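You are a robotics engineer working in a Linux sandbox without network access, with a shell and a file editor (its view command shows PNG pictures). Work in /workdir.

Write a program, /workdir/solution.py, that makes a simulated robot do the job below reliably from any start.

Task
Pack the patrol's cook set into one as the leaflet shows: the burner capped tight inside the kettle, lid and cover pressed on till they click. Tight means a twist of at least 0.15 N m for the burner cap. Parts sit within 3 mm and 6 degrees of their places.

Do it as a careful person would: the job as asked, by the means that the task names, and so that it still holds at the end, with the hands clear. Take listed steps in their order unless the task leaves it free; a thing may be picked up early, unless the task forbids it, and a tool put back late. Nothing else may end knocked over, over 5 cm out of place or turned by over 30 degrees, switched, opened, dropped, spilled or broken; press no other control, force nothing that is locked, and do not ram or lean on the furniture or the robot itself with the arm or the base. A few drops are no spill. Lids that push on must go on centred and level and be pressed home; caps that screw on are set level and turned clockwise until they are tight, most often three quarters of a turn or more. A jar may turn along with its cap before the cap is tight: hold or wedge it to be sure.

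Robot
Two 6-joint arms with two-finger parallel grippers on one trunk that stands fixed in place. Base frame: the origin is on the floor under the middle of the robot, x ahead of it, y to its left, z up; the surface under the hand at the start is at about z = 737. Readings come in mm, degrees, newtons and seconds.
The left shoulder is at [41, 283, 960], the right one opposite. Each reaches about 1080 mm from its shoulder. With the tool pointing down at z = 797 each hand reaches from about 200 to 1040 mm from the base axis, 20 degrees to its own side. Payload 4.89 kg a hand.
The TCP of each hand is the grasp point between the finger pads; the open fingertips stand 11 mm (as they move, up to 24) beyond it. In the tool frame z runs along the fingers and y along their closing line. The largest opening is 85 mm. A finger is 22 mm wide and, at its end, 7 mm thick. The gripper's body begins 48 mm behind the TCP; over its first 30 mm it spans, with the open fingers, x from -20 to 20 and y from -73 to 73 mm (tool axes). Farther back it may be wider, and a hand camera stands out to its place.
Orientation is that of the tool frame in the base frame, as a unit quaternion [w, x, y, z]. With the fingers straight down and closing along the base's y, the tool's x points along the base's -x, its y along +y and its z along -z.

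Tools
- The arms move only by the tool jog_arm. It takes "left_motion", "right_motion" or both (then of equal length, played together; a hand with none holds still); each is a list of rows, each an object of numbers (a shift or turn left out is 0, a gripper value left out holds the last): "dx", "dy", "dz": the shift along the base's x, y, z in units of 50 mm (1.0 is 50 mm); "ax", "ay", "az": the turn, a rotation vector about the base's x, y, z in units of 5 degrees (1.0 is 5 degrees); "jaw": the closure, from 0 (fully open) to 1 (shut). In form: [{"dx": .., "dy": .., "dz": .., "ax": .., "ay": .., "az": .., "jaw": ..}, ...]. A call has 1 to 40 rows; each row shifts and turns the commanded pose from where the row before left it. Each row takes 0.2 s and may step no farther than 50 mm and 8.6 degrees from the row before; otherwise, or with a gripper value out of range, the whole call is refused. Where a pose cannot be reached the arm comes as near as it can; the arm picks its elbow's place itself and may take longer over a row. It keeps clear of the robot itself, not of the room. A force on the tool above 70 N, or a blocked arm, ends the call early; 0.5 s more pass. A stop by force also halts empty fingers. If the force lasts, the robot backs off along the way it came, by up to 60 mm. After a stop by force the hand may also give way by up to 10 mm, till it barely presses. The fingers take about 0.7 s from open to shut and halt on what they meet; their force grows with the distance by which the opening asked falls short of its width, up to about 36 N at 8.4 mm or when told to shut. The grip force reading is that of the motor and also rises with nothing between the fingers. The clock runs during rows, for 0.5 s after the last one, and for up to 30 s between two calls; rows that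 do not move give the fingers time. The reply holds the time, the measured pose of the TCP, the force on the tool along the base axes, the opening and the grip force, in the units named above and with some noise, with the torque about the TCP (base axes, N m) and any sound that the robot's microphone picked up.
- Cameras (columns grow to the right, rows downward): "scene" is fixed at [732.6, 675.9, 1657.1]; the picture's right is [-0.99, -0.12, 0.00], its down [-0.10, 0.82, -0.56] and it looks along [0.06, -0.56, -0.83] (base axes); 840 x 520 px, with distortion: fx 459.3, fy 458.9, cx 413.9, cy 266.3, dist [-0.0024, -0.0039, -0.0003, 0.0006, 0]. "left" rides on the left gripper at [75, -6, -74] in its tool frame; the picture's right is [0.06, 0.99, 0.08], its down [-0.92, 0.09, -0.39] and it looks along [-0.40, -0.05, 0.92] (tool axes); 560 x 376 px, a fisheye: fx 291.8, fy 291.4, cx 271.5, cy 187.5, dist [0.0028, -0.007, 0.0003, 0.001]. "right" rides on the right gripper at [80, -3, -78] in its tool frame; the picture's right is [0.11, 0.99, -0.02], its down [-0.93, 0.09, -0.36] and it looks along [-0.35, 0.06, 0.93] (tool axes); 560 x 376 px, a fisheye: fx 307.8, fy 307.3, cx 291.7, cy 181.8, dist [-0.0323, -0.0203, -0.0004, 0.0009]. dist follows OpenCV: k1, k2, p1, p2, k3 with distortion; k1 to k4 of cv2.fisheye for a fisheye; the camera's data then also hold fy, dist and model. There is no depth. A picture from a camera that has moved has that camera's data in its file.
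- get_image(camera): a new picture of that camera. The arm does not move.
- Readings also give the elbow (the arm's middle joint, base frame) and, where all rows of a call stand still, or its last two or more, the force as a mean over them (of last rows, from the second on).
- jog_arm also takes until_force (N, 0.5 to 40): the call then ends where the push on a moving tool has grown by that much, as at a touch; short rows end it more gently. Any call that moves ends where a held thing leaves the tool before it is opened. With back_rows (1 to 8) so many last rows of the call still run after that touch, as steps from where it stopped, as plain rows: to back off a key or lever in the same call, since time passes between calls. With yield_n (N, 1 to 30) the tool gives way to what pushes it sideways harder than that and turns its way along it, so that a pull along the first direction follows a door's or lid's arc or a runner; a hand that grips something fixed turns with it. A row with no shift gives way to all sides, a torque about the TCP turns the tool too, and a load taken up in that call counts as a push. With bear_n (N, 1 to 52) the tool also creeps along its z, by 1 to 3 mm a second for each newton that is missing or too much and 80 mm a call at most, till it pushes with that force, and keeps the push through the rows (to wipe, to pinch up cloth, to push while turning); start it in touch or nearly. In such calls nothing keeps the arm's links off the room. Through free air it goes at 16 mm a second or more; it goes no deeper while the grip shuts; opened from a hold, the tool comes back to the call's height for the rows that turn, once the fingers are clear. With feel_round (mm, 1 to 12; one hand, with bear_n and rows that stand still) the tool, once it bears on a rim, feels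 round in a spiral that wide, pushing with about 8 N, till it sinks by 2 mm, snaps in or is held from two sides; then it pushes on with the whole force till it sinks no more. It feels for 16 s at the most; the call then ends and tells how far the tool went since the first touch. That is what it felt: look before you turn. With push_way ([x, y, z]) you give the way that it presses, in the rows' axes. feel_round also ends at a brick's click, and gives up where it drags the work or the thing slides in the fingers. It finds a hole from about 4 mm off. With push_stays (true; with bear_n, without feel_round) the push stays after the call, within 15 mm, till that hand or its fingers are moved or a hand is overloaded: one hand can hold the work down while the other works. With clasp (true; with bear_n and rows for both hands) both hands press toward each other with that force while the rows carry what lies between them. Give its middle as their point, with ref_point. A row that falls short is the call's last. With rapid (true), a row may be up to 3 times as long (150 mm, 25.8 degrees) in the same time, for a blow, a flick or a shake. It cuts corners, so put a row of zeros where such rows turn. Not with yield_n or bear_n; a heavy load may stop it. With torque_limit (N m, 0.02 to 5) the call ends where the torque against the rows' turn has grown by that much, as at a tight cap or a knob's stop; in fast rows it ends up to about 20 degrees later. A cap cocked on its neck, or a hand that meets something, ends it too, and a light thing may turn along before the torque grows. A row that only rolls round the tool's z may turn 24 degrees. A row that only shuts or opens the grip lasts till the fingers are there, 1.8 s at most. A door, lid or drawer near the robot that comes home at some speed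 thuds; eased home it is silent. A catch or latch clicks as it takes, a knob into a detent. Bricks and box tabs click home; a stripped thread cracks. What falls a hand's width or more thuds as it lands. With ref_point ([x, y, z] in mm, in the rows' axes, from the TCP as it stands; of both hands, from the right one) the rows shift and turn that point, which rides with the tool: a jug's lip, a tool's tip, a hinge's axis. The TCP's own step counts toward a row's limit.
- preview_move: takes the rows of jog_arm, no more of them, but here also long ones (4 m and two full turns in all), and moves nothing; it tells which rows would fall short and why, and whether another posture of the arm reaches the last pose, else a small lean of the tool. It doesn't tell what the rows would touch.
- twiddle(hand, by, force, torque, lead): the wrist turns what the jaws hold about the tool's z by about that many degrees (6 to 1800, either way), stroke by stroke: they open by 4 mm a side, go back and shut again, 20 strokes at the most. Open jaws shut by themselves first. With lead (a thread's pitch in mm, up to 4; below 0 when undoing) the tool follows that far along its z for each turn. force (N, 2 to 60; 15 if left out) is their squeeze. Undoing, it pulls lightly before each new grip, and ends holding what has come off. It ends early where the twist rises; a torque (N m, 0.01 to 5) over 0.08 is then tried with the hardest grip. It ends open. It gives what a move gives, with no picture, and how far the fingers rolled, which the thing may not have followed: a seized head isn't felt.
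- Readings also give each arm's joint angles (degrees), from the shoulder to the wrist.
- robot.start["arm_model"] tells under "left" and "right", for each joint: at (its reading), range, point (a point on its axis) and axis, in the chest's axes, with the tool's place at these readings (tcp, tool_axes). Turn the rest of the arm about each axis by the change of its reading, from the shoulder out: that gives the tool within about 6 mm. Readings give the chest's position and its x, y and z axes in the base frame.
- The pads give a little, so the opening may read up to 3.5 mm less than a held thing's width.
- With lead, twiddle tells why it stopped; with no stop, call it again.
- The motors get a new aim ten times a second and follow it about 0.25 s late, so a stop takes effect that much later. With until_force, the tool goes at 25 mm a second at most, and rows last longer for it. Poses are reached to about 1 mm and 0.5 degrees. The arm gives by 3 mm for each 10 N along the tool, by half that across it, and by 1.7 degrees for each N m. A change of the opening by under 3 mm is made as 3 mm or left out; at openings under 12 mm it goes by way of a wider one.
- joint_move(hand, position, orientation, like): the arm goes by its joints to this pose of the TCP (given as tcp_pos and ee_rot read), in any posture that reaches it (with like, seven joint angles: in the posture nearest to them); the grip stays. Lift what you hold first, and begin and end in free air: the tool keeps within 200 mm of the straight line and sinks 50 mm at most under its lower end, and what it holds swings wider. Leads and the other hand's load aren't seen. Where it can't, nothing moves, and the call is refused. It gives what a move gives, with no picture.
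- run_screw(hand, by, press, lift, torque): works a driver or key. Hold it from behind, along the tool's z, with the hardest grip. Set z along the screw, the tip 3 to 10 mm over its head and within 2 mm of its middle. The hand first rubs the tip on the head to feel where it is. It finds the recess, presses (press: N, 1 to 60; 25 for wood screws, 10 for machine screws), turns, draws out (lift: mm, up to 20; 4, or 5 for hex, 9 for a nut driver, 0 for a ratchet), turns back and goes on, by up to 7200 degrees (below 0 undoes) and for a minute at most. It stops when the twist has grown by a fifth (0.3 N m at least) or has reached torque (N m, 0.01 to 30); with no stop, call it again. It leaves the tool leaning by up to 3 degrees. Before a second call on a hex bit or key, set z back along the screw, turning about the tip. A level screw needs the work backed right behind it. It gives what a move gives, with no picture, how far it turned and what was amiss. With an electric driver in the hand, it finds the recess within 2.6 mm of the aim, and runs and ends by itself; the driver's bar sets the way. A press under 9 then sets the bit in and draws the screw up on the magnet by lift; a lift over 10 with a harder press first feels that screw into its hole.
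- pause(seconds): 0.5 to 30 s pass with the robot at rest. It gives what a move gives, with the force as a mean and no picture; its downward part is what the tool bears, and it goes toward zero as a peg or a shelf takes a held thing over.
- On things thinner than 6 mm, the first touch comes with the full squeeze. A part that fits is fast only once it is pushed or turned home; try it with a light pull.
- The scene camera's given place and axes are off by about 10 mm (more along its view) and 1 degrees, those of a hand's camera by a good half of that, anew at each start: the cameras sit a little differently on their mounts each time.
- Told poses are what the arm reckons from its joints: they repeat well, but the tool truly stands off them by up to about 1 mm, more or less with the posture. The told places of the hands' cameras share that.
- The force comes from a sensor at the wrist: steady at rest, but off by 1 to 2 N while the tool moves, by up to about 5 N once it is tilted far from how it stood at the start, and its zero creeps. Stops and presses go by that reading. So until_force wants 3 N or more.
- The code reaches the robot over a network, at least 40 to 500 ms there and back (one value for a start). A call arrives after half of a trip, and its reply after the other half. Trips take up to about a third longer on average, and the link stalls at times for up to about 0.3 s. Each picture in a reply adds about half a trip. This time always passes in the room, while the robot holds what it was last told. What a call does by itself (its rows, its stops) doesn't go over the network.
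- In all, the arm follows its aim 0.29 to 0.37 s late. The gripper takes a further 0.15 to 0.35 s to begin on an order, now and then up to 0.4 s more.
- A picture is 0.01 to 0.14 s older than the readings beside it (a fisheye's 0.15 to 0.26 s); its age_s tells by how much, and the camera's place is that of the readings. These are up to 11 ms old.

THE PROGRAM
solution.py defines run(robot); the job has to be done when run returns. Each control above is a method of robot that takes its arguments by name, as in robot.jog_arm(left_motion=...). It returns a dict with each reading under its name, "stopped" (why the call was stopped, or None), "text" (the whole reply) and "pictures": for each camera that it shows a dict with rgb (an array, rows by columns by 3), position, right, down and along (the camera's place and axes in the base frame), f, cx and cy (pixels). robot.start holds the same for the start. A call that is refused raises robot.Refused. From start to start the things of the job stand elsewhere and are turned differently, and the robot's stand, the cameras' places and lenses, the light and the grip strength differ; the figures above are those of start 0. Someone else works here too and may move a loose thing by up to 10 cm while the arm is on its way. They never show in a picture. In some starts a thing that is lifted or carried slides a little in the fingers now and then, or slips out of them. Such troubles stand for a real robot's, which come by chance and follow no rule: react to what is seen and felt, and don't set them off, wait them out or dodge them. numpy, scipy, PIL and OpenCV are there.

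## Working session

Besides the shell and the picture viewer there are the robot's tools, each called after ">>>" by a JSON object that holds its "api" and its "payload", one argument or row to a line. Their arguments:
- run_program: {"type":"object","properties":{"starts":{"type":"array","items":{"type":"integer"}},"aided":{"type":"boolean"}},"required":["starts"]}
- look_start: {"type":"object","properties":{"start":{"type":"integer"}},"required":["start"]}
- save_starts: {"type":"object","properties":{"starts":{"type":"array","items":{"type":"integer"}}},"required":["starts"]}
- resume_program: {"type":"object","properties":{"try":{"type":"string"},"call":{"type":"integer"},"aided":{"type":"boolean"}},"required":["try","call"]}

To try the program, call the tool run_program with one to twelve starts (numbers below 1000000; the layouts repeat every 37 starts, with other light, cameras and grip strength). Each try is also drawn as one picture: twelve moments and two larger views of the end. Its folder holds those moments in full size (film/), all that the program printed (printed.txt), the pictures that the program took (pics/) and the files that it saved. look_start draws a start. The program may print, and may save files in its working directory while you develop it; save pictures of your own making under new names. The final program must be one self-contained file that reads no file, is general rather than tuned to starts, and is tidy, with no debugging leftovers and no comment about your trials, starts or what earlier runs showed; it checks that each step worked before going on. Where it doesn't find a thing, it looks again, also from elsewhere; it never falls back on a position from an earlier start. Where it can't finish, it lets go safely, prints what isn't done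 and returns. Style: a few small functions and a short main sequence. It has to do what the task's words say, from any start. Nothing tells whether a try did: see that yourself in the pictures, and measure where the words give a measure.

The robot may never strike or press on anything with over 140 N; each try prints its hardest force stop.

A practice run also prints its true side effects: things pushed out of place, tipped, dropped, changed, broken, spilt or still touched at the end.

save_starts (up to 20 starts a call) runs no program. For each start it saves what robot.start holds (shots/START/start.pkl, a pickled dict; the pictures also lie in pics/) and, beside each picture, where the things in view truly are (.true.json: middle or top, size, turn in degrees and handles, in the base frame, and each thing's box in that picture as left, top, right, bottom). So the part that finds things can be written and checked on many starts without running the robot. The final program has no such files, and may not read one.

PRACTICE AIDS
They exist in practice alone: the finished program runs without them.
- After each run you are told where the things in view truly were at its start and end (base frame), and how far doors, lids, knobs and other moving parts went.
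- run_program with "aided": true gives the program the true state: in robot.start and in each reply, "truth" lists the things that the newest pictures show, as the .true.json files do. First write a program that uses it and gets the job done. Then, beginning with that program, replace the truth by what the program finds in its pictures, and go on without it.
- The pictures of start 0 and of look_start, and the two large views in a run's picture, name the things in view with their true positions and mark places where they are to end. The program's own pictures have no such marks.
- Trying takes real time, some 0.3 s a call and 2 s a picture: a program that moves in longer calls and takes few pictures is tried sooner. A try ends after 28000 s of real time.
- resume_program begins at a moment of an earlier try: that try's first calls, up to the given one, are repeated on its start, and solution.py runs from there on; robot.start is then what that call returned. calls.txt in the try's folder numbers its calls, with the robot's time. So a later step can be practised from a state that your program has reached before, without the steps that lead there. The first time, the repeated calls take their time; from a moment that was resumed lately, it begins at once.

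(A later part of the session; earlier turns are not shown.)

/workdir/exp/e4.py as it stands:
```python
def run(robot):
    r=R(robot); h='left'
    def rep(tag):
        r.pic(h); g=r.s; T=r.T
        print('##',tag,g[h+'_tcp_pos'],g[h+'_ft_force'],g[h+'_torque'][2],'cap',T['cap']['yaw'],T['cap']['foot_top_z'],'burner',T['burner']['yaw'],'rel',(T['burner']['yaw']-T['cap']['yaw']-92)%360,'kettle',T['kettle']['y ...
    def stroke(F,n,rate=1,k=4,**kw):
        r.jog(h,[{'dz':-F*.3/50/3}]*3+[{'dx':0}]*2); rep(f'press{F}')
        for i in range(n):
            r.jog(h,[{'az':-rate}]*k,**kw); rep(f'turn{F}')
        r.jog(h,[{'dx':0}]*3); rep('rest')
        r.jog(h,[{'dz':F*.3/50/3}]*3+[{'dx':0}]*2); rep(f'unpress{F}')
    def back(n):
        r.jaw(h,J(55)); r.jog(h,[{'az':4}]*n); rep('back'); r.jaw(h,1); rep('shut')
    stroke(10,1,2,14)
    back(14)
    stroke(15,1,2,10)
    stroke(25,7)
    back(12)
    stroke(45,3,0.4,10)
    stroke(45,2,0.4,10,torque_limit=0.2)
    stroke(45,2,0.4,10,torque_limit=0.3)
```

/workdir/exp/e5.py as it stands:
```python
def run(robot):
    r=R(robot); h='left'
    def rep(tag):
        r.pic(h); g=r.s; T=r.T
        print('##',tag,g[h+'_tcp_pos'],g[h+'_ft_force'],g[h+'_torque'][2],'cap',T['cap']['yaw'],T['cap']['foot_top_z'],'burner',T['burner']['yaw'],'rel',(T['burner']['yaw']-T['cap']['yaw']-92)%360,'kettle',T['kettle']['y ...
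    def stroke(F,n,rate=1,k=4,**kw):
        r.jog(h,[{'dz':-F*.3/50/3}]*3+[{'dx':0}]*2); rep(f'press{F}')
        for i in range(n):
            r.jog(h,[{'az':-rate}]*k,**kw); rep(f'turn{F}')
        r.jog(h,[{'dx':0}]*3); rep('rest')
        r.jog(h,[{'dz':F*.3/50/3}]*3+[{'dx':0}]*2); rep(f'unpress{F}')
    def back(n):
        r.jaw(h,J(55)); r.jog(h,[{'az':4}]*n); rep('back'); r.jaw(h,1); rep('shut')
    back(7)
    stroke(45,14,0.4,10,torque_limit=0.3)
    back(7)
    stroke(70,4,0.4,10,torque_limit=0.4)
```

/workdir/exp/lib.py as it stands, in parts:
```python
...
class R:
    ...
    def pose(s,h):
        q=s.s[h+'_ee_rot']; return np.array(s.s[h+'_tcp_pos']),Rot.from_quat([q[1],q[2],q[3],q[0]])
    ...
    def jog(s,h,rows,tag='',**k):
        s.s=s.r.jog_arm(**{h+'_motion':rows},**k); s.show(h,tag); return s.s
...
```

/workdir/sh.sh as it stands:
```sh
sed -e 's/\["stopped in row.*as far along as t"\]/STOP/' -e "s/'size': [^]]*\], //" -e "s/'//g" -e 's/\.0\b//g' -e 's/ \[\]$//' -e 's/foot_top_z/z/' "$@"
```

>>> {"api": "resume_program", "payload": {
  "try": "runs/009_start16",
  "call": 192,
  "aided": true
}}

```text
start 16: the program ran to its end; ended at 318 s after 58 calls; force stops 0; side effects: cook cap is still touched; picture: runs/010_start16/film.png
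truly, at the start (base frame, mm): cooker stand middle [765.0, 4.0, 762.0], turned -100.0 degrees; large billy middle [776.0, -236.0, 764.0], turned -5.0 degrees; medium billy middle [584.0, -323.0, 766.0], turned -6.0 degrees; small billy middle [557.0, -125.0, 768.0], turned -152.0 degrees; camp kettle middle [820.0, 266.0, 768.0], turned 55.0 degrees; spirit burner middle [611.0, 559.0, 750.0], turned -156.0 degrees; flame ring middle [681.0, 363.0, 746.0], turned 0.0 degrees; simmer ring middle [614.0, 88.0, 744.0], turned -139.0 degrees; burner cap middle [557.0, 10.0, 747.0], turned -167.0 degrees; camp kettle lid middle [871.0, 420.0, 748.0], turned -96.0 degrees; cooker cover middle [620.0, 246.0, 776.0], turned 174.0 degrees
truly, at the end (base frame, mm): cooker stand middle [764.0, 3.0, 762.0], turned -100.0 degrees; large billy middle [765.0, 1.0, 768.0], turned -9.0 degrees; medium billy middle [765.0, -1.0, 774.0], turned -14.0 degrees; small billy middle [767.0, 2.0, 780.0], turned -168.0 degrees; camp kettle middle [768.0, 5.0, 784.0], turned 34.0 degrees; spirit burner middle [765.0, 4.0, 770.0], turned -38.0 degrees; simmer ring middle [614.0, 88.0, 744.0], turned -139.0 degrees; burner cap middle [765.0, 4.0, 785.0], turned -48.0 degrees; camp kettle lid middle [871.0, 420.0, 748.0], turned -96.0 degrees; cooker cover middle [620.0, 246.0, 776.0], turned 174.0 degrees; cook set leaflet middle [1056.0, 89.0, 861.0], turned -94.0 degrees
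3  left [764.6, 4.0, 806.7] F [-0.1, -1.3, 0.2] T [0.15, 0.03, 0.01] gap 49.5 89.1 []
## unpress45 [764.6, 4.0, 806.7] [-0.1, -1.3, 0.2] 0.01 cap 33.0 [775.0, 795.0] burner 42.0 rel 277.0 kettle 41.0 [768.0, 4.0] [765.0, 4.0] -118.7 None 
 296.9 jaw 0.35 left [764.7, 4.0, 806.7] F [0.4, -0.9, -0.4] T [0.14, 0.05, 0.02] gap 54.8 0.1 []
 298.9  left [764.3, 4.1, 806.4] F [0.5, -1.2, -0.5] T [0.18, 0.08, 0.02] gap 55.1 0.0 []
## back [764.3, 4.1, 806.4] [0.5, -1.2, -0.5] 0.02 cap 33.0 [775.0, 795.0] burner 42.0 rel 277.0 kettle 41.0 [768.0, 4.0] [765.0, 4.0] 21.1 None 
 300.9 jaw 1.00 left [764.3, 4.1, 806.7] F [0.4, -1.1, 0.0] T [0.17, 0.05, 0.01] gap 49.5 88.6 []
## shut [764.3, 4.1, 806.7] [0.4, -1.1, 0.0] 0.01 cap 33.0 [775.0, 795.0] burner 42.0 rel 277.0 kettle 41.0 [768.0, 4.0] [765.0, 4.0] 21.1 None 
 302.7  left [766.9, 2.9, 805.9] F [-2.0, 0.6, 35.0] T [0.23, 0.28, 0.0] gap 49.5 88.8 []
## press70 [766.9, 2.9, 805.9] [-2.0, 0.6, 35.0] 0.0 cap 33.0 [774.0, 794.0] burner 42.0 rel 277.0 kettle 41.0 [770.0, 3.0] [768.0, 3.0] 21.1 None 
 306.7  left [767.8, 2.2, 805.9] F [0.1, -0.8, 34.7] T [0.15, 0.19, 0.14] gap 49.5 88.6 []
## turn70 [767.8, 2.2, 805.9] [0.1, -0.8, 34.7] 0.14 cap 13.0 [774.0, 794.0] burner 22.0 rel 277.0 kettle 39.0 [771.0, 3.0] [769.0, 2.0] 1.3 None 
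 309.4  left [768.1, 2.3, 805.9] F [0.0, -0.2, 33.7] T [-0.02, 0.22, 0.13] gap 49.5 88.5 []
## turn70 [768.1, 2.3, 805.9] [0.0, -0.2, 33.7] 0.13 cap -7.0 [774.0, 794.0] burner 2.0 rel 277.0 kettle 37.0 [771.0, 3.0] [769.0, 2.0] -18.6 None 
 312.2  left [768.0, 2.2, 805.9] F [0.8, -2.3, 34.3] T [-0.08, 0.15, 0.12] gap 49.5 89.3 []
## turn70 [768.0, 2.2, 805.9] [0.8, -2.3, 34.3] 0.12 cap -27.0 [773.0, 795.0] burner -18.0 rel 277.0 kettle 36.0 [771.0, 3.0] [769.0, 2.0] -38.6 None 
 315.0  left [768.2, 2.1, 805.9] F [0.3, -0.1, 34.1] T [-0.11, 0.38, 0.14] gap 49.5 89.6 []
## turn70 [768.2, 2.1, 805.9] [0.3, -0.1, 34.1] 0.14 cap -47.0 [773.0, 795.0] burner -38.0 rel 277.0 kettle 34.0 [770.0, 4.0] [769.0, 1.0] -58.9 None 
 316.4  left [768.1, 2.1, 805.9] F [0.3, -0.4, 34.2] T [-0.03, 0.38, 0.03] gap 49.5 89.2 []
## rest [768.1, 2.1, 805.9] [0.3, -0.4, 34.2] 0.03 cap -48.0 [773.0, 795.0] burner -38.0 rel 278.0 kettle 34.0 [770.0, 4.0] [769.0, 1.0] -59.2 None 
 318.1  left [764.7, 3.8, 807.1] F [0.3, -1.0, 0.0] T [0.09, 0.04, 0.0] gap 49.5 89.1 []
## unpress70 [764.7, 3.8, 807.1] [0.3, -1.0, 0.0] 0.0 cap -48.0 [775.0, 796.0] burner -38.0 rel 278.0 kettle 34.0 [768.0, 5.0] [765.0, 4.0] -59.1 None
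```

```bash
cd /workdir; bash sh.sh $(ls -d runs/*/ | tail -1)printed.txt | grep '##' | sed 's/None//'
```

```text
## back [765, 3.8, 807.1] [0.7, -0.3, -0.2] 0 cap -47 [776, 796] burner -164 rel 151 kettle 53 [768, 2] [765, 4] 161.3  
## shut [765.1, 4, 807.7] [0.5, -0.5, 2.2] 0 cap -47 [775, 796] burner -164 rel 151 kettle 53 [768, 2] [765, 4] 161.3  
## press45 [765.9, 3.3, 806.7] [0, 0.2, 23.6] 0 cap -47 [775, 795] burner -164 rel 151 kettle 53 [769, 1] [767, 3] 161.3  
## turn45 [766.4, 3, 806.5] [-0.5, 0.4, 23.2] 0.02 cap -68 [774, 795] burner -164 rel 172 kettle 53 [769, 1] [767, 3] 141.1  
## turn45 [766.8, 3.4, 806.5] [1, -0.5, 22.8] 0.02 cap -88 [774, 795] burner -164 rel 192 kettle 53 [769, 1] [767, 3] 121.1  
## turn45 [766.8, 3.2, 806.4] [-0.4, 0.6, 22.7] 0.04 cap -108 [774, 795] burner -165 rel 211 kettle 52 [769, 1] [767, 3] 101.1  
## turn45 [766.8, 3.3, 806.3] [-0.1, -0.9, 23.4] 0.02 cap -127 [774, 795] burner -165 rel 230 kettle 52 [769, 1] [767, 3] 81.4  
## turn45 [766.8, 3.4, 806.2] [0.7, -1.2, 23.5] 0.03 cap -147 [774, 795] burner -165 rel 250 kettle 52 [769, 1] [767, 3] 61.4  
## turn45 [766.9, 3.6, 806.1] [0.6, -0.6, 24] 0.09 cap -167 [774, 795] burner -167 rel 268 kettle 51 [769, 1] [767, 3] 41.2  
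## turn45 [767.1, 3.4, 806] [0.2, -1, 23.6] 0.11 cap 173 [774, 795] burner -178 rel 277 kettle 50 [769, 1] [767, 3] 21.1  
## turn45 [767, 3.5, 806] [0.4, -1, 23.5] 0.14 cap 153 [774, 795] burner 162 rel 277 kettle 49 [769, 2] [767, 3] 1.3  
## turn45 [766.7, 3.4, 806] [0.2, -1, 23.3] 0.13 cap 133 [774, 795] burner 142 rel 277 kettle 48 [769, 2] [767, 3] -18.8  
## turn45 [766.5, 3.3, 806] [0.3, -0.8, 23.7] 0.11 cap 113 [774, 795] burner 122 rel 277 kettle 46 [769, 2] [767, 3] -38.6  
## turn45 [766.5, 3, 806] [0.8, -1.2, 23.4] 0.1 cap 93 [774, 795] burner 102 rel 277 kettle 45 [769, 2] [767, 3] -58.9  
## turn45 [766.4, 3.1, 806] [-0.7, -2.4, 23.3] 0.09 cap 73 [774, 795] burner 82 rel 277 kettle 44 [769, 3] [767, 3] -78.9  
## turn45 [766.3, 2.8, 806] [-0.8, -1.6, 23.4] 0.15 cap 53 [774, 795] burner 62 rel 277 kettle 43 [769, 3] [767, 3] -98.8  
## turn45 [766.3, 3.2, 806] [-0.3, -2.1, 23.5] 0.1 cap 33 [774, 795] burner 42 rel 277 kettle 42 [769, 4] [767, 3] -118.6  
## rest [766.3, 3.3, 806.1] [-0.1, -1.8, 23.5] 0.01 cap 33 [774, 795] burner 42 rel 277 kettle 41 [769, 4] [767, 3] -118.8  
## unpress45 [764.6, 4, 806.7] [-0.1, -1.3, 0.2] 0.01 cap 33 [775, 795] burner 42 rel 277 kettle 41 [768, 4] [765, 4] -118.7  
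## back [764.3, 4.1, 806.4] [0.5, -1.2, -0.5] 0.02 cap 33 [775, 795] burner 42 rel 277 kettle 41 [768, 4] [765, 4] 21.1  
## shut [764.3, 4.1, 806.7] [0.4, -1.1, 0] 0.01 cap 33 [775, 795] burner 42 rel 277 kettle 41 [768, 4] [765, 4] 21.1  
## press70 [766.9, 2.9, 805.9] [-2, 0.6, 35] 0 cap 33 [774, 794] burner 42 rel 277 kettle 41 [770, 3] [768, 3] 21.1  
## turn70 [767.8, 2.2, 805.9] [0.1, -0.8, 34.7] 0.14 cap 13 [774, 794] burner 22 rel 277 kettle 39 [771, 3] [769, 2] 1.3  
## turn70 [768.1, 2.3, 805.9] [0, -0.2, 33.7] 0.13 cap -7 [774, 794] burner 2 rel 277 kettle 37 [771, 3] [769, 2] -18.6  
## turn70 [768, 2.2, 805.9] [0.8, -2.3, 34.3] 0.12 cap -27 [773, 795] burner -18 rel 277 kettle 36 [771, 3] [769, 2] -38.6  
## turn70 [768.2, 2.1, 805.9] [0.3, -0.1, 34.1] 0.14 cap -47 [773, 795] burner -38 rel 277 kettle 34 [770, 4] [769, 1] -58.9  
## rest [768.1, 2.1, 805.9] [0.3, -0.4, 34.2] 0.03 cap -48 [773, 795] burner -38 rel 278 kettle 34 [770, 4] [769, 1] -59.2  
## unpress70 [764.7, 3.8, 807.1] [0.3, -1, 0] 0 cap -48 [775, 796] burner -38 rel 278 kettle 34 [768, 5] [765, 4] -59.1  
```

```bash
cd /workdir; python3 - <<'E'
s=open('exp/e4.py').read()
s=s[:s.index("    stroke(10,1,2,14)")]+'''    for F,rate in [(45,.4),(45,1),(70,.4),(70,1),(90,1),(90,1.7)]:
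        back(max(1,int((160-r.s[h+'_joint angles'][-1])/20)))
        r.jog(h,[{'dz':-F*.3/50/3}]*3+[{'dx':0}]*2)
        for tl in [.15,.2,.25,.3,.4,.5,.6,.8]:
            r.jog(h,[{'dx':0}]*6)
            r.jog(h,[{'az':-rate}]*int(6/rate),torque_limit=tl); rep(f'{F} {rate} {tl}')
            if not r.s['stopped']: break
        r.jog(h,[{'dz':r.s[h+'_ft_force'][2]*.58/50/3}]*3+[{'dx':0}]*2); rep('un')
'''
open('exp/e5.py','w').write(s)
E
cat exp/lib.py exp/e5.py > solution.py; tail -2 runs/010_start16/calls.txt
```

```text
249 318.1 s jog_arm
250 318.2 s get_image
```

>>> {"api": "resume_program", "payload": {
  "try": "runs/010_start16",
  "call": 249,
  "aided": true
}}

```text
start 16: the program ran to its end; ended at 416 s after 84 calls; force stops 0; side effects: cook cap is still touched; picture: runs/011_start16/film.png
truly, at the start (base frame, mm): cooker stand middle [765.0, 4.0, 762.0], turned -100.0 degrees; large billy middle [776.0, -236.0, 764.0], turned -5.0 degrees; medium billy middle [584.0, -323.0, 766.0], turned -6.0 degrees; small billy middle [557.0, -125.0, 768.0], turned -152.0 degrees; camp kettle middle [820.0, 266.0, 768.0], turned 55.0 degrees; spirit burner middle [611.0, 559.0, 750.0], turned -156.0 degrees; flame ring middle [681.0, 363.0, 746.0], turned 0.0 degrees; simmer ring middle [614.0, 88.0, 744.0], turned -139.0 degrees; burner cap middle [557.0, 10.0, 747.0], turned -167.0 degrees; camp kettle lid middle [871.0, 420.0, 748.0], turned -96.0 degrees; cooker cover middle [620.0, 246.0, 776.0], turned 174.0 degrees
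truly, at the end (base frame, mm): cooker stand middle [772.0, 0.0, 762.0], turned -100.0 degrees; large billy middle [774.0, -3.0, 768.0], turned -9.0 degrees; medium billy middle [777.0, -5.0, 774.0], turned -15.0 degrees; small billy middle [780.0, -5.0, 780.0], turned -170.0 degrees; camp kettle middle [783.0, -3.0, 784.0], turned 31.0 degrees; spirit burner middle [784.0, -5.0, 770.0], turned 116.0 degrees; simmer ring middle [614.0, 88.0, 744.0], turned -139.0 degrees; burner cap middle [784.0, -5.0, 785.0], turned 107.0 degrees; camp kettle lid middle [871.0, 420.0, 748.0], turned -96.0 degrees; cooker cover middle [620.0, 246.0, 776.0], turned 174.0 degrees; cook set leaflet middle [1056.0, 89.0, 861.0], turned -94.0 degrees
277.0 kettle 31.0 [778.0, -1.0] [780.0, -2.0] 150.9 None stopped in row 2 (left hand): the torque grew by the amount asked; the
 398.4  left [779.2, -1.5, 808.9] F [-0.2, -0.8, 3.8] T [0.08, 0.09, 0.0] gap 49.5 88.0 []
 400.3  left [779.5, -1.8, 809.0] F [-0.5, 0.2, 3.2] T [0.06, 0.01, 0.05] gap 49.5 88.5 []
## 90 1 0.2 [779.5, -1.8, 809.0] [-0.5, 0.2, 3.2] 0.05 cap 133.0 [775.0, 795.0] burner 142.0 rel 277.0 kettle 31.0 [778.0, -1.0] [780.0, -3.0] 120.8 None 
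 402.1  left [779.2, -2.1, 809.1] F [-0.5, -0.7, 0.2] T [0.05, -0.02, 0.01] gap 49.5 88.9 []
## un [779.2, -2.1, 809.1] [-0.5, -0.7, 0.2] 0.01 cap 133.0 [775.0, 795.0] burner 142.0 rel 277.0 kettle 31.0 [778.0, -1.0] [780.0, -3.0] 120.8 None 
 403.9 jaw 0.35 left [779.2, -2.1, 809.1] F [0.0, -0.6, -0.2] T [0.08, -0.01, 0.01] gap 55.1 0.1 []
 404.8  left [779.0, -1.9, 808.9] F [-0.2, -0.1, -0.4] T [0.02, -0.03, 0.01] gap 55.1 0.1 []
## back [779.0, -1.9, 808.9] [-0.2, -0.1, -0.4] 0.01 cap 133.0 [775.0, 795.0] burner 142.0 rel 277.0 kettle 31.0 [778.0, -1.0] [780.0, -3.0] 141.2 None 
 406.7 jaw 1.00 left [779.2, -1.7, 808.8] F [0.1, -0.4, -0.1] T [0.05, 0.0, 0.0] gap 50.2 88.8 []
## shut [779.2, -1.7, 808.8] [0.1, -0.4, -0.1] 0.0 cap 133.0 [775.0, 795.0] burner 142.0 rel 277.0 kettle 31.0 [778.0, -1.0] [780.0, -3.0] 141.1 None 
 408.5  left [781.9, -3.3, 807.6] F [-3.5, 0.8, 44.0] T [0.04, 0.26, 0.01] gap 50.2 88.8 []
 410.4  left [782.2, -3.5, 807.6] F [-2.2, 0.8, 44.2] T [-0.02, 0.21, 0.01] gap 50.2 89.4 []
 411.3  left [783.2, -2.8, 808.6] F [-1.8, 0.2, 5.2] T [0.04, 0.03, -0.03] gap 50.2 88.6 ['stopped in row 2 (left hand): the torque grew by the amount asked; the commanded pose is now the measured one']
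## 90 1.7 0.15 [783.2, -2.8, 808.6] [-1.8, 0.2, 5.2] -0.03 cap 132.0 [775.0, 795.0] burner 141.0 rel 277.0 kettle 31.0 [782.0, -3.0] [785.0, -4.0] 139.9 None stopped in row 2 (left hand): the torque grew by the amount asked; the
 413.3  left [783.4, -2.9, 808.7] F [-1.4, -0.1, 4.3] T [0.02, 0.0, 0.0] gap 50.2 88.4 []
 414.6  left [784.1, -3.7, 809.0] F [-0.6, -0.6, 2.5] T [0.15, 0.05, 0.04] gap 50.2 89.1 []
## 90 1.7 0.2 [784.1, -3.7, 809.0] [-0.6, -0.6, 2.5] 0.04 cap 107.0 [775.0, 795.0] burner 116.0 rel 277.0 kettle 31.0 [783.0, -3.0] [785.0, -5.0] 114.5 None 
 416.3  left [783.7, -3.3, 809.0] F [-0.2, -0.7, 1.9] T [0.1, 0.0, 0.01] gap 50.2 88.8 []
## un [783.7, -3.3, 809.0] [-0.2, -0.7, 1.9] 0.01 cap 107.0 [775.0, 795.0] burner 116.0 rel 277.0 kettle 31.0 [783.0, -3.0] [784.0, -5.0] 114.4 None
```

```bash
cd /workdir; bash sh.sh $(ls -d runs/*/ | tail -1)printed.txt | grep '##' | sed 's/None//' | cut -c1-190
```

```text
## back [765.1, 3.9, 807.3] [0, -0.3, -0.4] -0.01 cap -48 [775, 795] burner -38 rel 278 kettle 34 [767, 5] [765, 4] 141.3  
## shut [765.2, 3.9, 807.4] [0, -0.1, 2.3] -0.01 cap -48 [775, 795] burner -38 rel 278 kettle 34 [767, 5] [765, 4] 141.2  
## 45 0.4 0.15 [766.4, 3.1, 807.6] [0.8, -1, 1.9] -0.01 cap -50 [775, 795] burner -41 rel 277 kettle 34 [768, 4] [767, 3] 138.3  stopped in row 3 (left hand): the torque grew by the amount a
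## 45 0.4 0.2 [767.2, 2.9, 807.6] [0.1, -1.2, 2.1] 0.04 cap -80 [775, 795] burner -71 rel 277 kettle 33 [769, 4] [767, 3] 108.6  
## un [767.1, 3, 807.7] [0.1, -1.3, -0.2] 0.02 cap -80 [775, 795] burner -71 rel 277 kettle 33 [769, 4] [767, 3] 108.6  
## back [767.2, 3, 807.8] [0.7, -0.8, -0.4] 0.01 cap -80 [775, 795] burner -71 rel 277 kettle 33 [769, 4] [767, 3] 148.7  
## shut [767.3, 3, 808.1] [0.3, -0.4, -0.3] 0.01 cap -80 [775, 795] burner -71 rel 277 kettle 33 [769, 4] [768, 3] 148.7  
## 45 1 0.15 [768.4, 2.1, 807.9] [0.3, -0.7, 2] 0.01 cap -106 [775, 795] burner -97 rel 277 kettle 32 [770, 3] [769, 2] 122.3  stopped in row 6 (left hand): the torque grew by the amount ask
## 45 1 0.2 [768.9, 2.1, 808] [-0.1, -0.7, 3.1] 0.02 cap -136 [775, 795] burner -127 rel 277 kettle 32 [770, 3] [769, 2] 92.3  
## un [768.9, 2.1, 808.5] [0.1, -0.7, -1.3] 0 cap -136 [775, 796] burner -127 rel 277 kettle 32 [770, 3] [769, 2] 92.3  
## back [768.8, 2.2, 808.3] [0.5, -0.7, -0.1] 0 cap -136 [775, 795] burner -127 rel 277 kettle 32 [770, 3] [769, 2] 152.6  
## shut [768.8, 2.1, 808.7] [0.7, -0.7, 0.2] 0 cap -136 [775, 795] burner -127 rel 277 kettle 32 [770, 3] [769, 2] 152.5  
## 70 0.4 0.15 [771.8, 0.9, 808.6] [-0.6, -0.9, 3.8] 0 cap -137 [775, 795] burner -128 rel 277 kettle 32 [773, 2] [773, 1] 151.9  stopped in row 3 (left hand): the torque grew by the amount 
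## 70 0.4 0.2 [771.8, 0.1, 808.6] [0.6, -1.2, 3.5] 0.01 cap -167 [775, 795] burner -157 rel 278 kettle 32 [773, 2] [772, 0] 122  
## un [771.7, 0.2, 808.7] [0.1, -0.6, 0] 0 cap -167 [775, 795] burner -157 rel 278 kettle 32 [773, 2] [772, 0] 121.9  
## back [772.3, 0.7, 808.8] [0.2, -0.5, -0.2] 0 cap -167 [775, 795] burner -157 rel 278 kettle 32 [773, 2] [772, 0] 142  
## shut [772.3, 0.9, 809] [-0.3, -0.5, 0.4] 0 cap -166 [775, 795] burner -157 rel 277 kettle 32 [773, 2] [773, 0] 142  
## 70 1 0.15 [775.6, -0, 808.9] [-0.9, -0.3, 4] -0.02 cap -167 [775, 795] burner -158 rel 277 kettle 32 [775, 1] [776, -1] 141.3  stopped in row 2 (left hand): the torque grew by the amount 
## 70 1 0.2 [775.7, -0.9, 808.9] [-0.3, -0.9, 3.6] 0.03 cap 163 [775, 795] burner 173 rel 278 kettle 31 [775, 1] [776, -2] 111.4  
## un [775.5, -0.4, 809.1] [-0.2, -0.2, -0.2] 0.01 cap 163 [775, 795] burner 172 rel 277 kettle 31 [775, 1] [776, -1] 111.3  
## back [775.5, -0.5, 809] [0.2, -0.4, -0.7] 0.03 cap 163 [775, 795] burner 172 rel 277 kettle 31 [775, 1] [776, -1] 151.7  
## shut [775.5, -0.5, 809.1] [0.4, -0.4, -0.3] 0.03 cap 163 [775, 795] burner 172 rel 277 kettle 31 [775, 1] [776, -1] 151.7  
## 90 1 0.15 [779, -1.5, 808.9] [-0.2, -0.7, 4.4] -0.02 cap 163 [775, 795] burner 172 rel 277 kettle 31 [778, -1] [780, -2] 150.9  stopped in row 2 (left hand): the torque grew by the amount
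## 90 1 0.2 [779.5, -1.8, 809] [-0.5, 0.2, 3.2] 0.05 cap 133 [775, 795] burner 142 rel 277 kettle 31 [778, -1] [780, -3] 120.8  
## un [779.2, -2.1, 809.1] [-0.5, -0.7, 0.2] 0.01 cap 133 [775, 795] burner 142 rel 277 kettle 31 [778, -1] [780, -3] 120.8  
## back [779, -1.9, 808.9] [-0.2, -0.1, -0.4] 0.01 cap 133 [775, 795] burner 142 rel 277 kettle 31 [778, -1] [780, -3] 141.2  
## shut [779.2, -1.7, 808.8] [0.1, -0.4, -0.1] 0 cap 133 [775, 795] burner 142 rel 277 kettle 31 [778, -1] [780, -3] 141.1  
## 90 1.7 0.15 [783.2, -2.8, 808.6] [-1.8, 0.2, 5.2] -0.03 cap 132 [775, 795] burner 141 rel 277 kettle 31 [782, -3] [785, -4] 139.9  stopped in row 2 (left hand): the torque grew by the amo
## 90 1.7 0.2 [784.1, -3.7, 809] [-0.6, -0.6, 2.5] 0.04 cap 107 [775, 795] burner 116 rel 277 kettle 31 [783, -3] [785, -5] 114.5  
## un [783.7, -3.3, 809] [-0.2, -0.7, 1.9] 0.01 cap 107 [775, 795] burner 116 rel 277 kettle 31 [783, -3] [784, -5] 114.4  
```

```bash
cd /workdir; python3 - <<'E'
s=open('exp/e4.py').read()
s=s[:s.index("    stroke(10,1,2,14)")]+'''    P=r.pose(h)[0].copy(); u=np.array([0.075,-0.035,0])
    def goto(p): 
        d=(p-r.pose(h)[0])/50/3; r.jog(h,[dict(dx=d[0],dy=d[1],dz=d[2])]*3+[{'dx':0}]*2)
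    for F,rate in [(35,.4),(50,.4),(50,1)]:
        for tl in [.2,.25,.3,.35,.4,.5,.6]:
            if r.s[h+'_joint angles'][-1]<-100: back(12)
            goto(P-u*F-[0,0,F*.58]); rep('pressed')
            r.jog(h,[{'az':-rate}]*int(8/rate),torque_limit=tl); rep(f'{F} {rate} {tl}')
            st=r.s['stopped']
            if st: goto(P)
            else:
                d=(u*F+[0,0,F*.58])/150; r.jog(h,[dict(dx=d[0],dy=d[1],dz=d[2])]*3+[{'dx':0}]*2); rep('un'); break
'''
open('exp/e5.py','w').write(s)
E
cat exp/lib.py exp/e5.py > solution.py
```

```text
(no output)
```

>>> {"api": "resume_program", "payload": {
  "try": "runs/010_start16",
  "call": 249,
  "aided": true
}}

```text
start 16: the program ran to its end; ended at 385 s after 58 calls; force stops 0; side effects: cook cap is still touched; picture: runs/012_start16/film.png
truly, at the start (base frame, mm): cooker stand middle [765.0, 4.0, 762.0], turned -100.0 degrees; large billy middle [776.0, -236.0, 764.0], turned -5.0 degrees; medium billy middle [584.0, -323.0, 766.0], turned -6.0 degrees; small billy middle [557.0, -125.0, 768.0], turned -152.0 degrees; camp kettle middle [820.0, 266.0, 768.0], turned 55.0 degrees; spirit burner middle [611.0, 559.0, 750.0], turned -156.0 degrees; flame ring middle [681.0, 363.0, 746.0], turned 0.0 degrees; simmer ring middle [614.0, 88.0, 744.0], turned -139.0 degrees; burner cap middle [557.0, 10.0, 747.0], turned -167.0 degrees; camp kettle lid middle [871.0, 420.0, 748.0], turned -96.0 degrees; cooker cover middle [620.0, 246.0, 776.0], turned 174.0 degrees
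truly, at the end (base frame, mm): cooker stand middle [764.0, 3.0, 762.0], turned -100.0 degrees; large billy middle [764.0, 2.0, 768.0], turned -11.0 degrees; medium billy middle [764.0, 0.0, 774.0], turned -19.0 degrees; small billy middle [766.0, 2.0, 780.0], turned -179.0 degrees; camp kettle middle [766.0, 5.0, 784.0], turned 19.0 degrees; spirit burner middle [764.0, 3.0, 770.0], turned -172.0 degrees; simmer ring middle [614.0, 88.0, 744.0], turned -139.0 degrees; burner cap middle [764.0, 3.0, 785.0], turned 179.0 degrees; camp kettle lid middle [871.0, 420.0, 748.0], turned -96.0 degrees; cooker cover middle [620.0, 246.0, 776.0], turned 174.0 degrees; cook set leaflet middle [1056.0, 89.0, 861.0], turned -94.0 degrees
 -134.0 [774.0, 796.0] burner -125.0 rel 277.0 kettle 22.0 [767.0, 5.0] [766.0, 4.0] 93.8 None stopped in row 2 (left hand): the torque grew by the amount asked; the
 369.4  left [764.9, 3.6, 806.1] F [0.5, 0.4, 2.6] T [0.07, 0.04, 0.0] gap 48.8 88.0 []
 371.1  left [764.0, 3.8, 804.5] F [1.3, -0.5, 49.9] T [0.36, 0.61, 0.01] gap 48.8 88.8 []
## pressed [764.0, 3.8, 804.5] [1.3, -0.5, 49.9] 0.01 cap -134.0 [773.0, 795.0] burner -125.0 rel 277.0 kettle 22.0 [766.0, 5.0] [765.0, 3.0] 94.2 None 
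 372.2  left [765.2, 3.6, 805.9] F [-0.4, -0.2, 5.0] T [0.25, 0.14, -0.04] gap 48.8 88.0 ['stopped in row 3 (left hand): the torque grew by the amount asked; the commanded pose is now the measured one']
## 50 1 0.25 [765.2, 3.6, 805.9] [-0.4, -0.2, 5.0] -0.04 cap -136.0 [774.0, 796.0] burner -127.0 rel 277.0 kettle 22.0 [766.0, 5.0] [766.0, 3.0] 91.6 None stopped in row 3 (left hand): the torque grew by the amount asked; the
 373.9  left [765.2, 3.6, 806.0] F [-0.3, -0.6, 4.7] T [0.19, 0.08, -0.01] gap 48.8 88.3 []
 375.6  left [764.2, 4.3, 805.0] F [1.3, -0.8, 49.9] T [0.38, 0.6, -0.01] gap 48.8 88.2 []
## pressed [764.2, 4.3, 805.0] [1.3, -0.8, 49.9] -0.01 cap -136.0 [773.0, 795.0] burner -127.0 rel 277.0 kettle 22.0 [765.0, 5.0] [765.0, 3.0] 91.8 None 
 376.8  left [764.7, 4.4, 806.0] F [0.4, -0.3, 5.6] T [0.27, 0.19, -0.03] gap 48.8 88.6 ['stopped in row 3 (left hand): the torque grew by the amount asked; the commanded pose is now the measured one']
## 50 1 0.3 [764.7, 4.4, 806.0] [0.4, -0.3, 5.6] -0.03 cap -141.0 [774.0, 796.0] burner -132.0 rel 277.0 kettle 22.0 [765.0, 5.0] [765.0, 4.0] 87.0 None stopped in row 3 (left hand): the torque grew by the amount asked; the
 378.6  left [765.4, 3.4, 806.3] F [0.1, -0.8, 4.9] T [0.29, 0.2, 0.0] gap 48.8 88.0 []
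 380.3  left [764.2, 3.5, 804.8] F [1.8, -1.1, 51.3] T [0.44, 0.78, 0.01] gap 48.8 88.6 []
## pressed [764.2, 3.5, 804.8] [1.8, -1.1, 51.3] 0.01 cap -141.0 [773.0, 795.0] burner -131.0 rel 278.0 kettle 22.0 [765.0, 5.0] [765.0, 3.0] 87.3 None 
 383.5  left [763.9, 3.4, 804.7] F [0.3, -1.7, 52.3] T [0.52, 0.64, 0.2] gap 48.8 88.5 []
## 50 1 0.35 [763.9, 3.4, 804.7] [0.3, -1.7, 52.3] 0.2 cap 180.0 [773.0, 795.0] burner -171.0 rel 277.0 kettle 19.0 [766.0, 5.0] [764.0, 3.0] 47.5 None 
 385.3  left [764.1, 3.7, 806.2] F [0.3, -0.8, 4.1] T [0.24, 0.1, 0.01] gap 48.8 88.0 []
## un [764.1, 3.7, 806.2] [0.3, -0.8, 4.1] 0.01 cap 179.0 [774.0, 796.0] burner -172.0 rel 277.0 kettle 19.0 [766.0, 5.0] [764.0, 3.0] 47.0 None
```

```bash
cd /workdir; bash sh.sh $(ls -d runs/*/ | tail -1)printed.txt | grep '##' | sed 's/None//' | cut -c1-160
```

```text
## pressed [764.7, 3.9, 805.9] [-0.2, 0.6, 32.8] 0 cap -48 [773, 795] burner -38 rel 278 kettle 34 [768, 4] [765, 3] -59.2  
## 35 0.4 0.2 [765.4, 4.3, 806.4] [-0.8, -0.9, 4.3] 0 cap -49 [774, 795] burner -40 rel 277 kettle 34 [768, 4] [766, 3] -61  stopped in row 3 (left hand): the t
## pressed [764.7, 3.1, 805.8] [-0.1, 0.3, 36.1] 0.01 cap -49 [773, 795] burner -40 rel 277 kettle 34 [768, 4] [766, 2] -60.8  
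## 35 0.4 0.25 [764.4, 3, 805.8] [-0.4, -2.1, 35.4] 0.15 cap -89 [773, 795] burner -80 rel 277 kettle 29 [767, 5] [765, 2] -100.4  
## un [764.8, 3.3, 806.7] [0.1, -1, 1.9] 0.01 cap -89 [775, 796] burner -80 rel 277 kettle 29 [767, 5] [765, 3] -100.7  
## back [764.9, 3.1, 805.8] [0.3, -0.7, -0.3] 0 cap -89 [775, 795] burner -80 rel 277 kettle 29 [767, 5] [764, 3] 139.5  
## shut [765, 3.1, 806.1] [0.3, -0.6, 0] 0 cap -89 [775, 795] burner -79 rel 278 kettle 29 [767, 5] [765, 3] 139.5  
## pressed [764.8, 3.5, 804.9] [-0.5, -0.1, 46.7] 0 cap -89 [773, 794] burner -79 rel 278 kettle 29 [767, 5] [765, 3] 139.4  
## 50 0.4 0.2 [765.5, 3.7, 806.1] [-0.7, -0.6, 3.1] 0.01 cap -89 [774, 796] burner -80 rel 277 kettle 28 [767, 5] [766, 3] 138.8  stopped in row 3 (left hand): 
## pressed [764.5, 3.6, 804.7] [0.7, -1.2, 51.6] 0 cap -89 [773, 794] burner -80 rel 277 kettle 28 [767, 5] [765, 3] 138.9  
## 50 0.4 0.25 [765.1, 3.9, 806.1] [0.1, -0.7, 5.3] -0.02 cap -90 [774, 796] burner -81 rel 277 kettle 28 [767, 5] [765, 4] 138.2  stopped in row 3 (left hand):
## pressed [764.6, 3.7, 804.7] [0, 0, 50.5] 0.01 cap -90 [773, 794] burner -81 rel 277 kettle 28 [767, 5] [765, 3] 138.3  
## 50 0.4 0.3 [764.8, 3.7, 806] [-0.8, 0.4, 5.8] -0.02 cap -93 [774, 796] burner -84 rel 277 kettle 28 [767, 5] [765, 3] 134.6  stopped in row 3 (left hand): th
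## pressed [764.7, 3.5, 804.6] [0.7, -1, 49.9] 0.01 cap -93 [773, 795] burner -84 rel 277 kettle 28 [767, 5] [765, 3] 134.6  
## 50 0.4 0.35 [765, 3.5, 804.6] [0.7, -1.4, 49.8] 0.21 cap -133 [773, 794] burner -124 rel 277 kettle 23 [767, 5] [765, 3] 95.1  
## un [764.7, 3.5, 806.1] [0.2, -0.8, 1.3] 0.01 cap -133 [775, 795] burner -124 rel 277 kettle 22 [767, 5] [765, 3] 94.8  
## pressed [764.8, 3.8, 804.4] [-0.8, -0.5, 48.2] 0.02 cap -133 [773, 794] burner -124 rel 277 kettle 22 [767, 5] [765, 3] 94.7  
## 50 1 0.2 [765.9, 4.1, 805.9] [-0.2, 0.8, 5.6] -0.03 cap -134 [774, 796] burner -125 rel 277 kettle 22 [767, 5] [766, 4] 93.8  stopped in row 2 (left hand): t
## pressed [764, 3.8, 804.5] [1.3, -0.5, 49.9] 0.01 cap -134 [773, 795] burner -125 rel 277 kettle 22 [766, 5] [765, 3] 94.2  
## 50 1 0.25 [765.2, 3.6, 805.9] [-0.4, -0.2, 5] -0.04 cap -136 [774, 796] burner -127 rel 277 kettle 22 [766, 5] [766, 3] 91.6  stopped in row 3 (left hand): t
## pressed [764.2, 4.3, 805] [1.3, -0.8, 49.9] -0.01 cap -136 [773, 795] burner -127 rel 277 kettle 22 [765, 5] [765, 3] 91.8  
## 50 1 0.3 [764.7, 4.4, 806] [0.4, -0.3, 5.6] -0.03 cap -141 [774, 796] burner -132 rel 277 kettle 22 [765, 5] [765, 4] 87  stopped in row 3 (left hand): the t
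## pressed [764.2, 3.5, 804.8] [1.8, -1.1, 51.3] 0.01 cap -141 [773, 795] burner -131 rel 278 kettle 22 [765, 5] [765, 3] 87.3  
## 50 1 0.35 [763.9, 3.4, 804.7] [0.3, -1.7, 52.3] 0.2 cap 180 [773, 795] burner -171 rel 277 kettle 19 [766, 5] [764, 3] 47.5  
## un [764.1, 3.7, 806.2] [0.3, -0.8, 4.1] 0.01 cap 179 [774, 796] burner -172 rel 277 kettle 19 [766, 5] [764, 3] 47  
```

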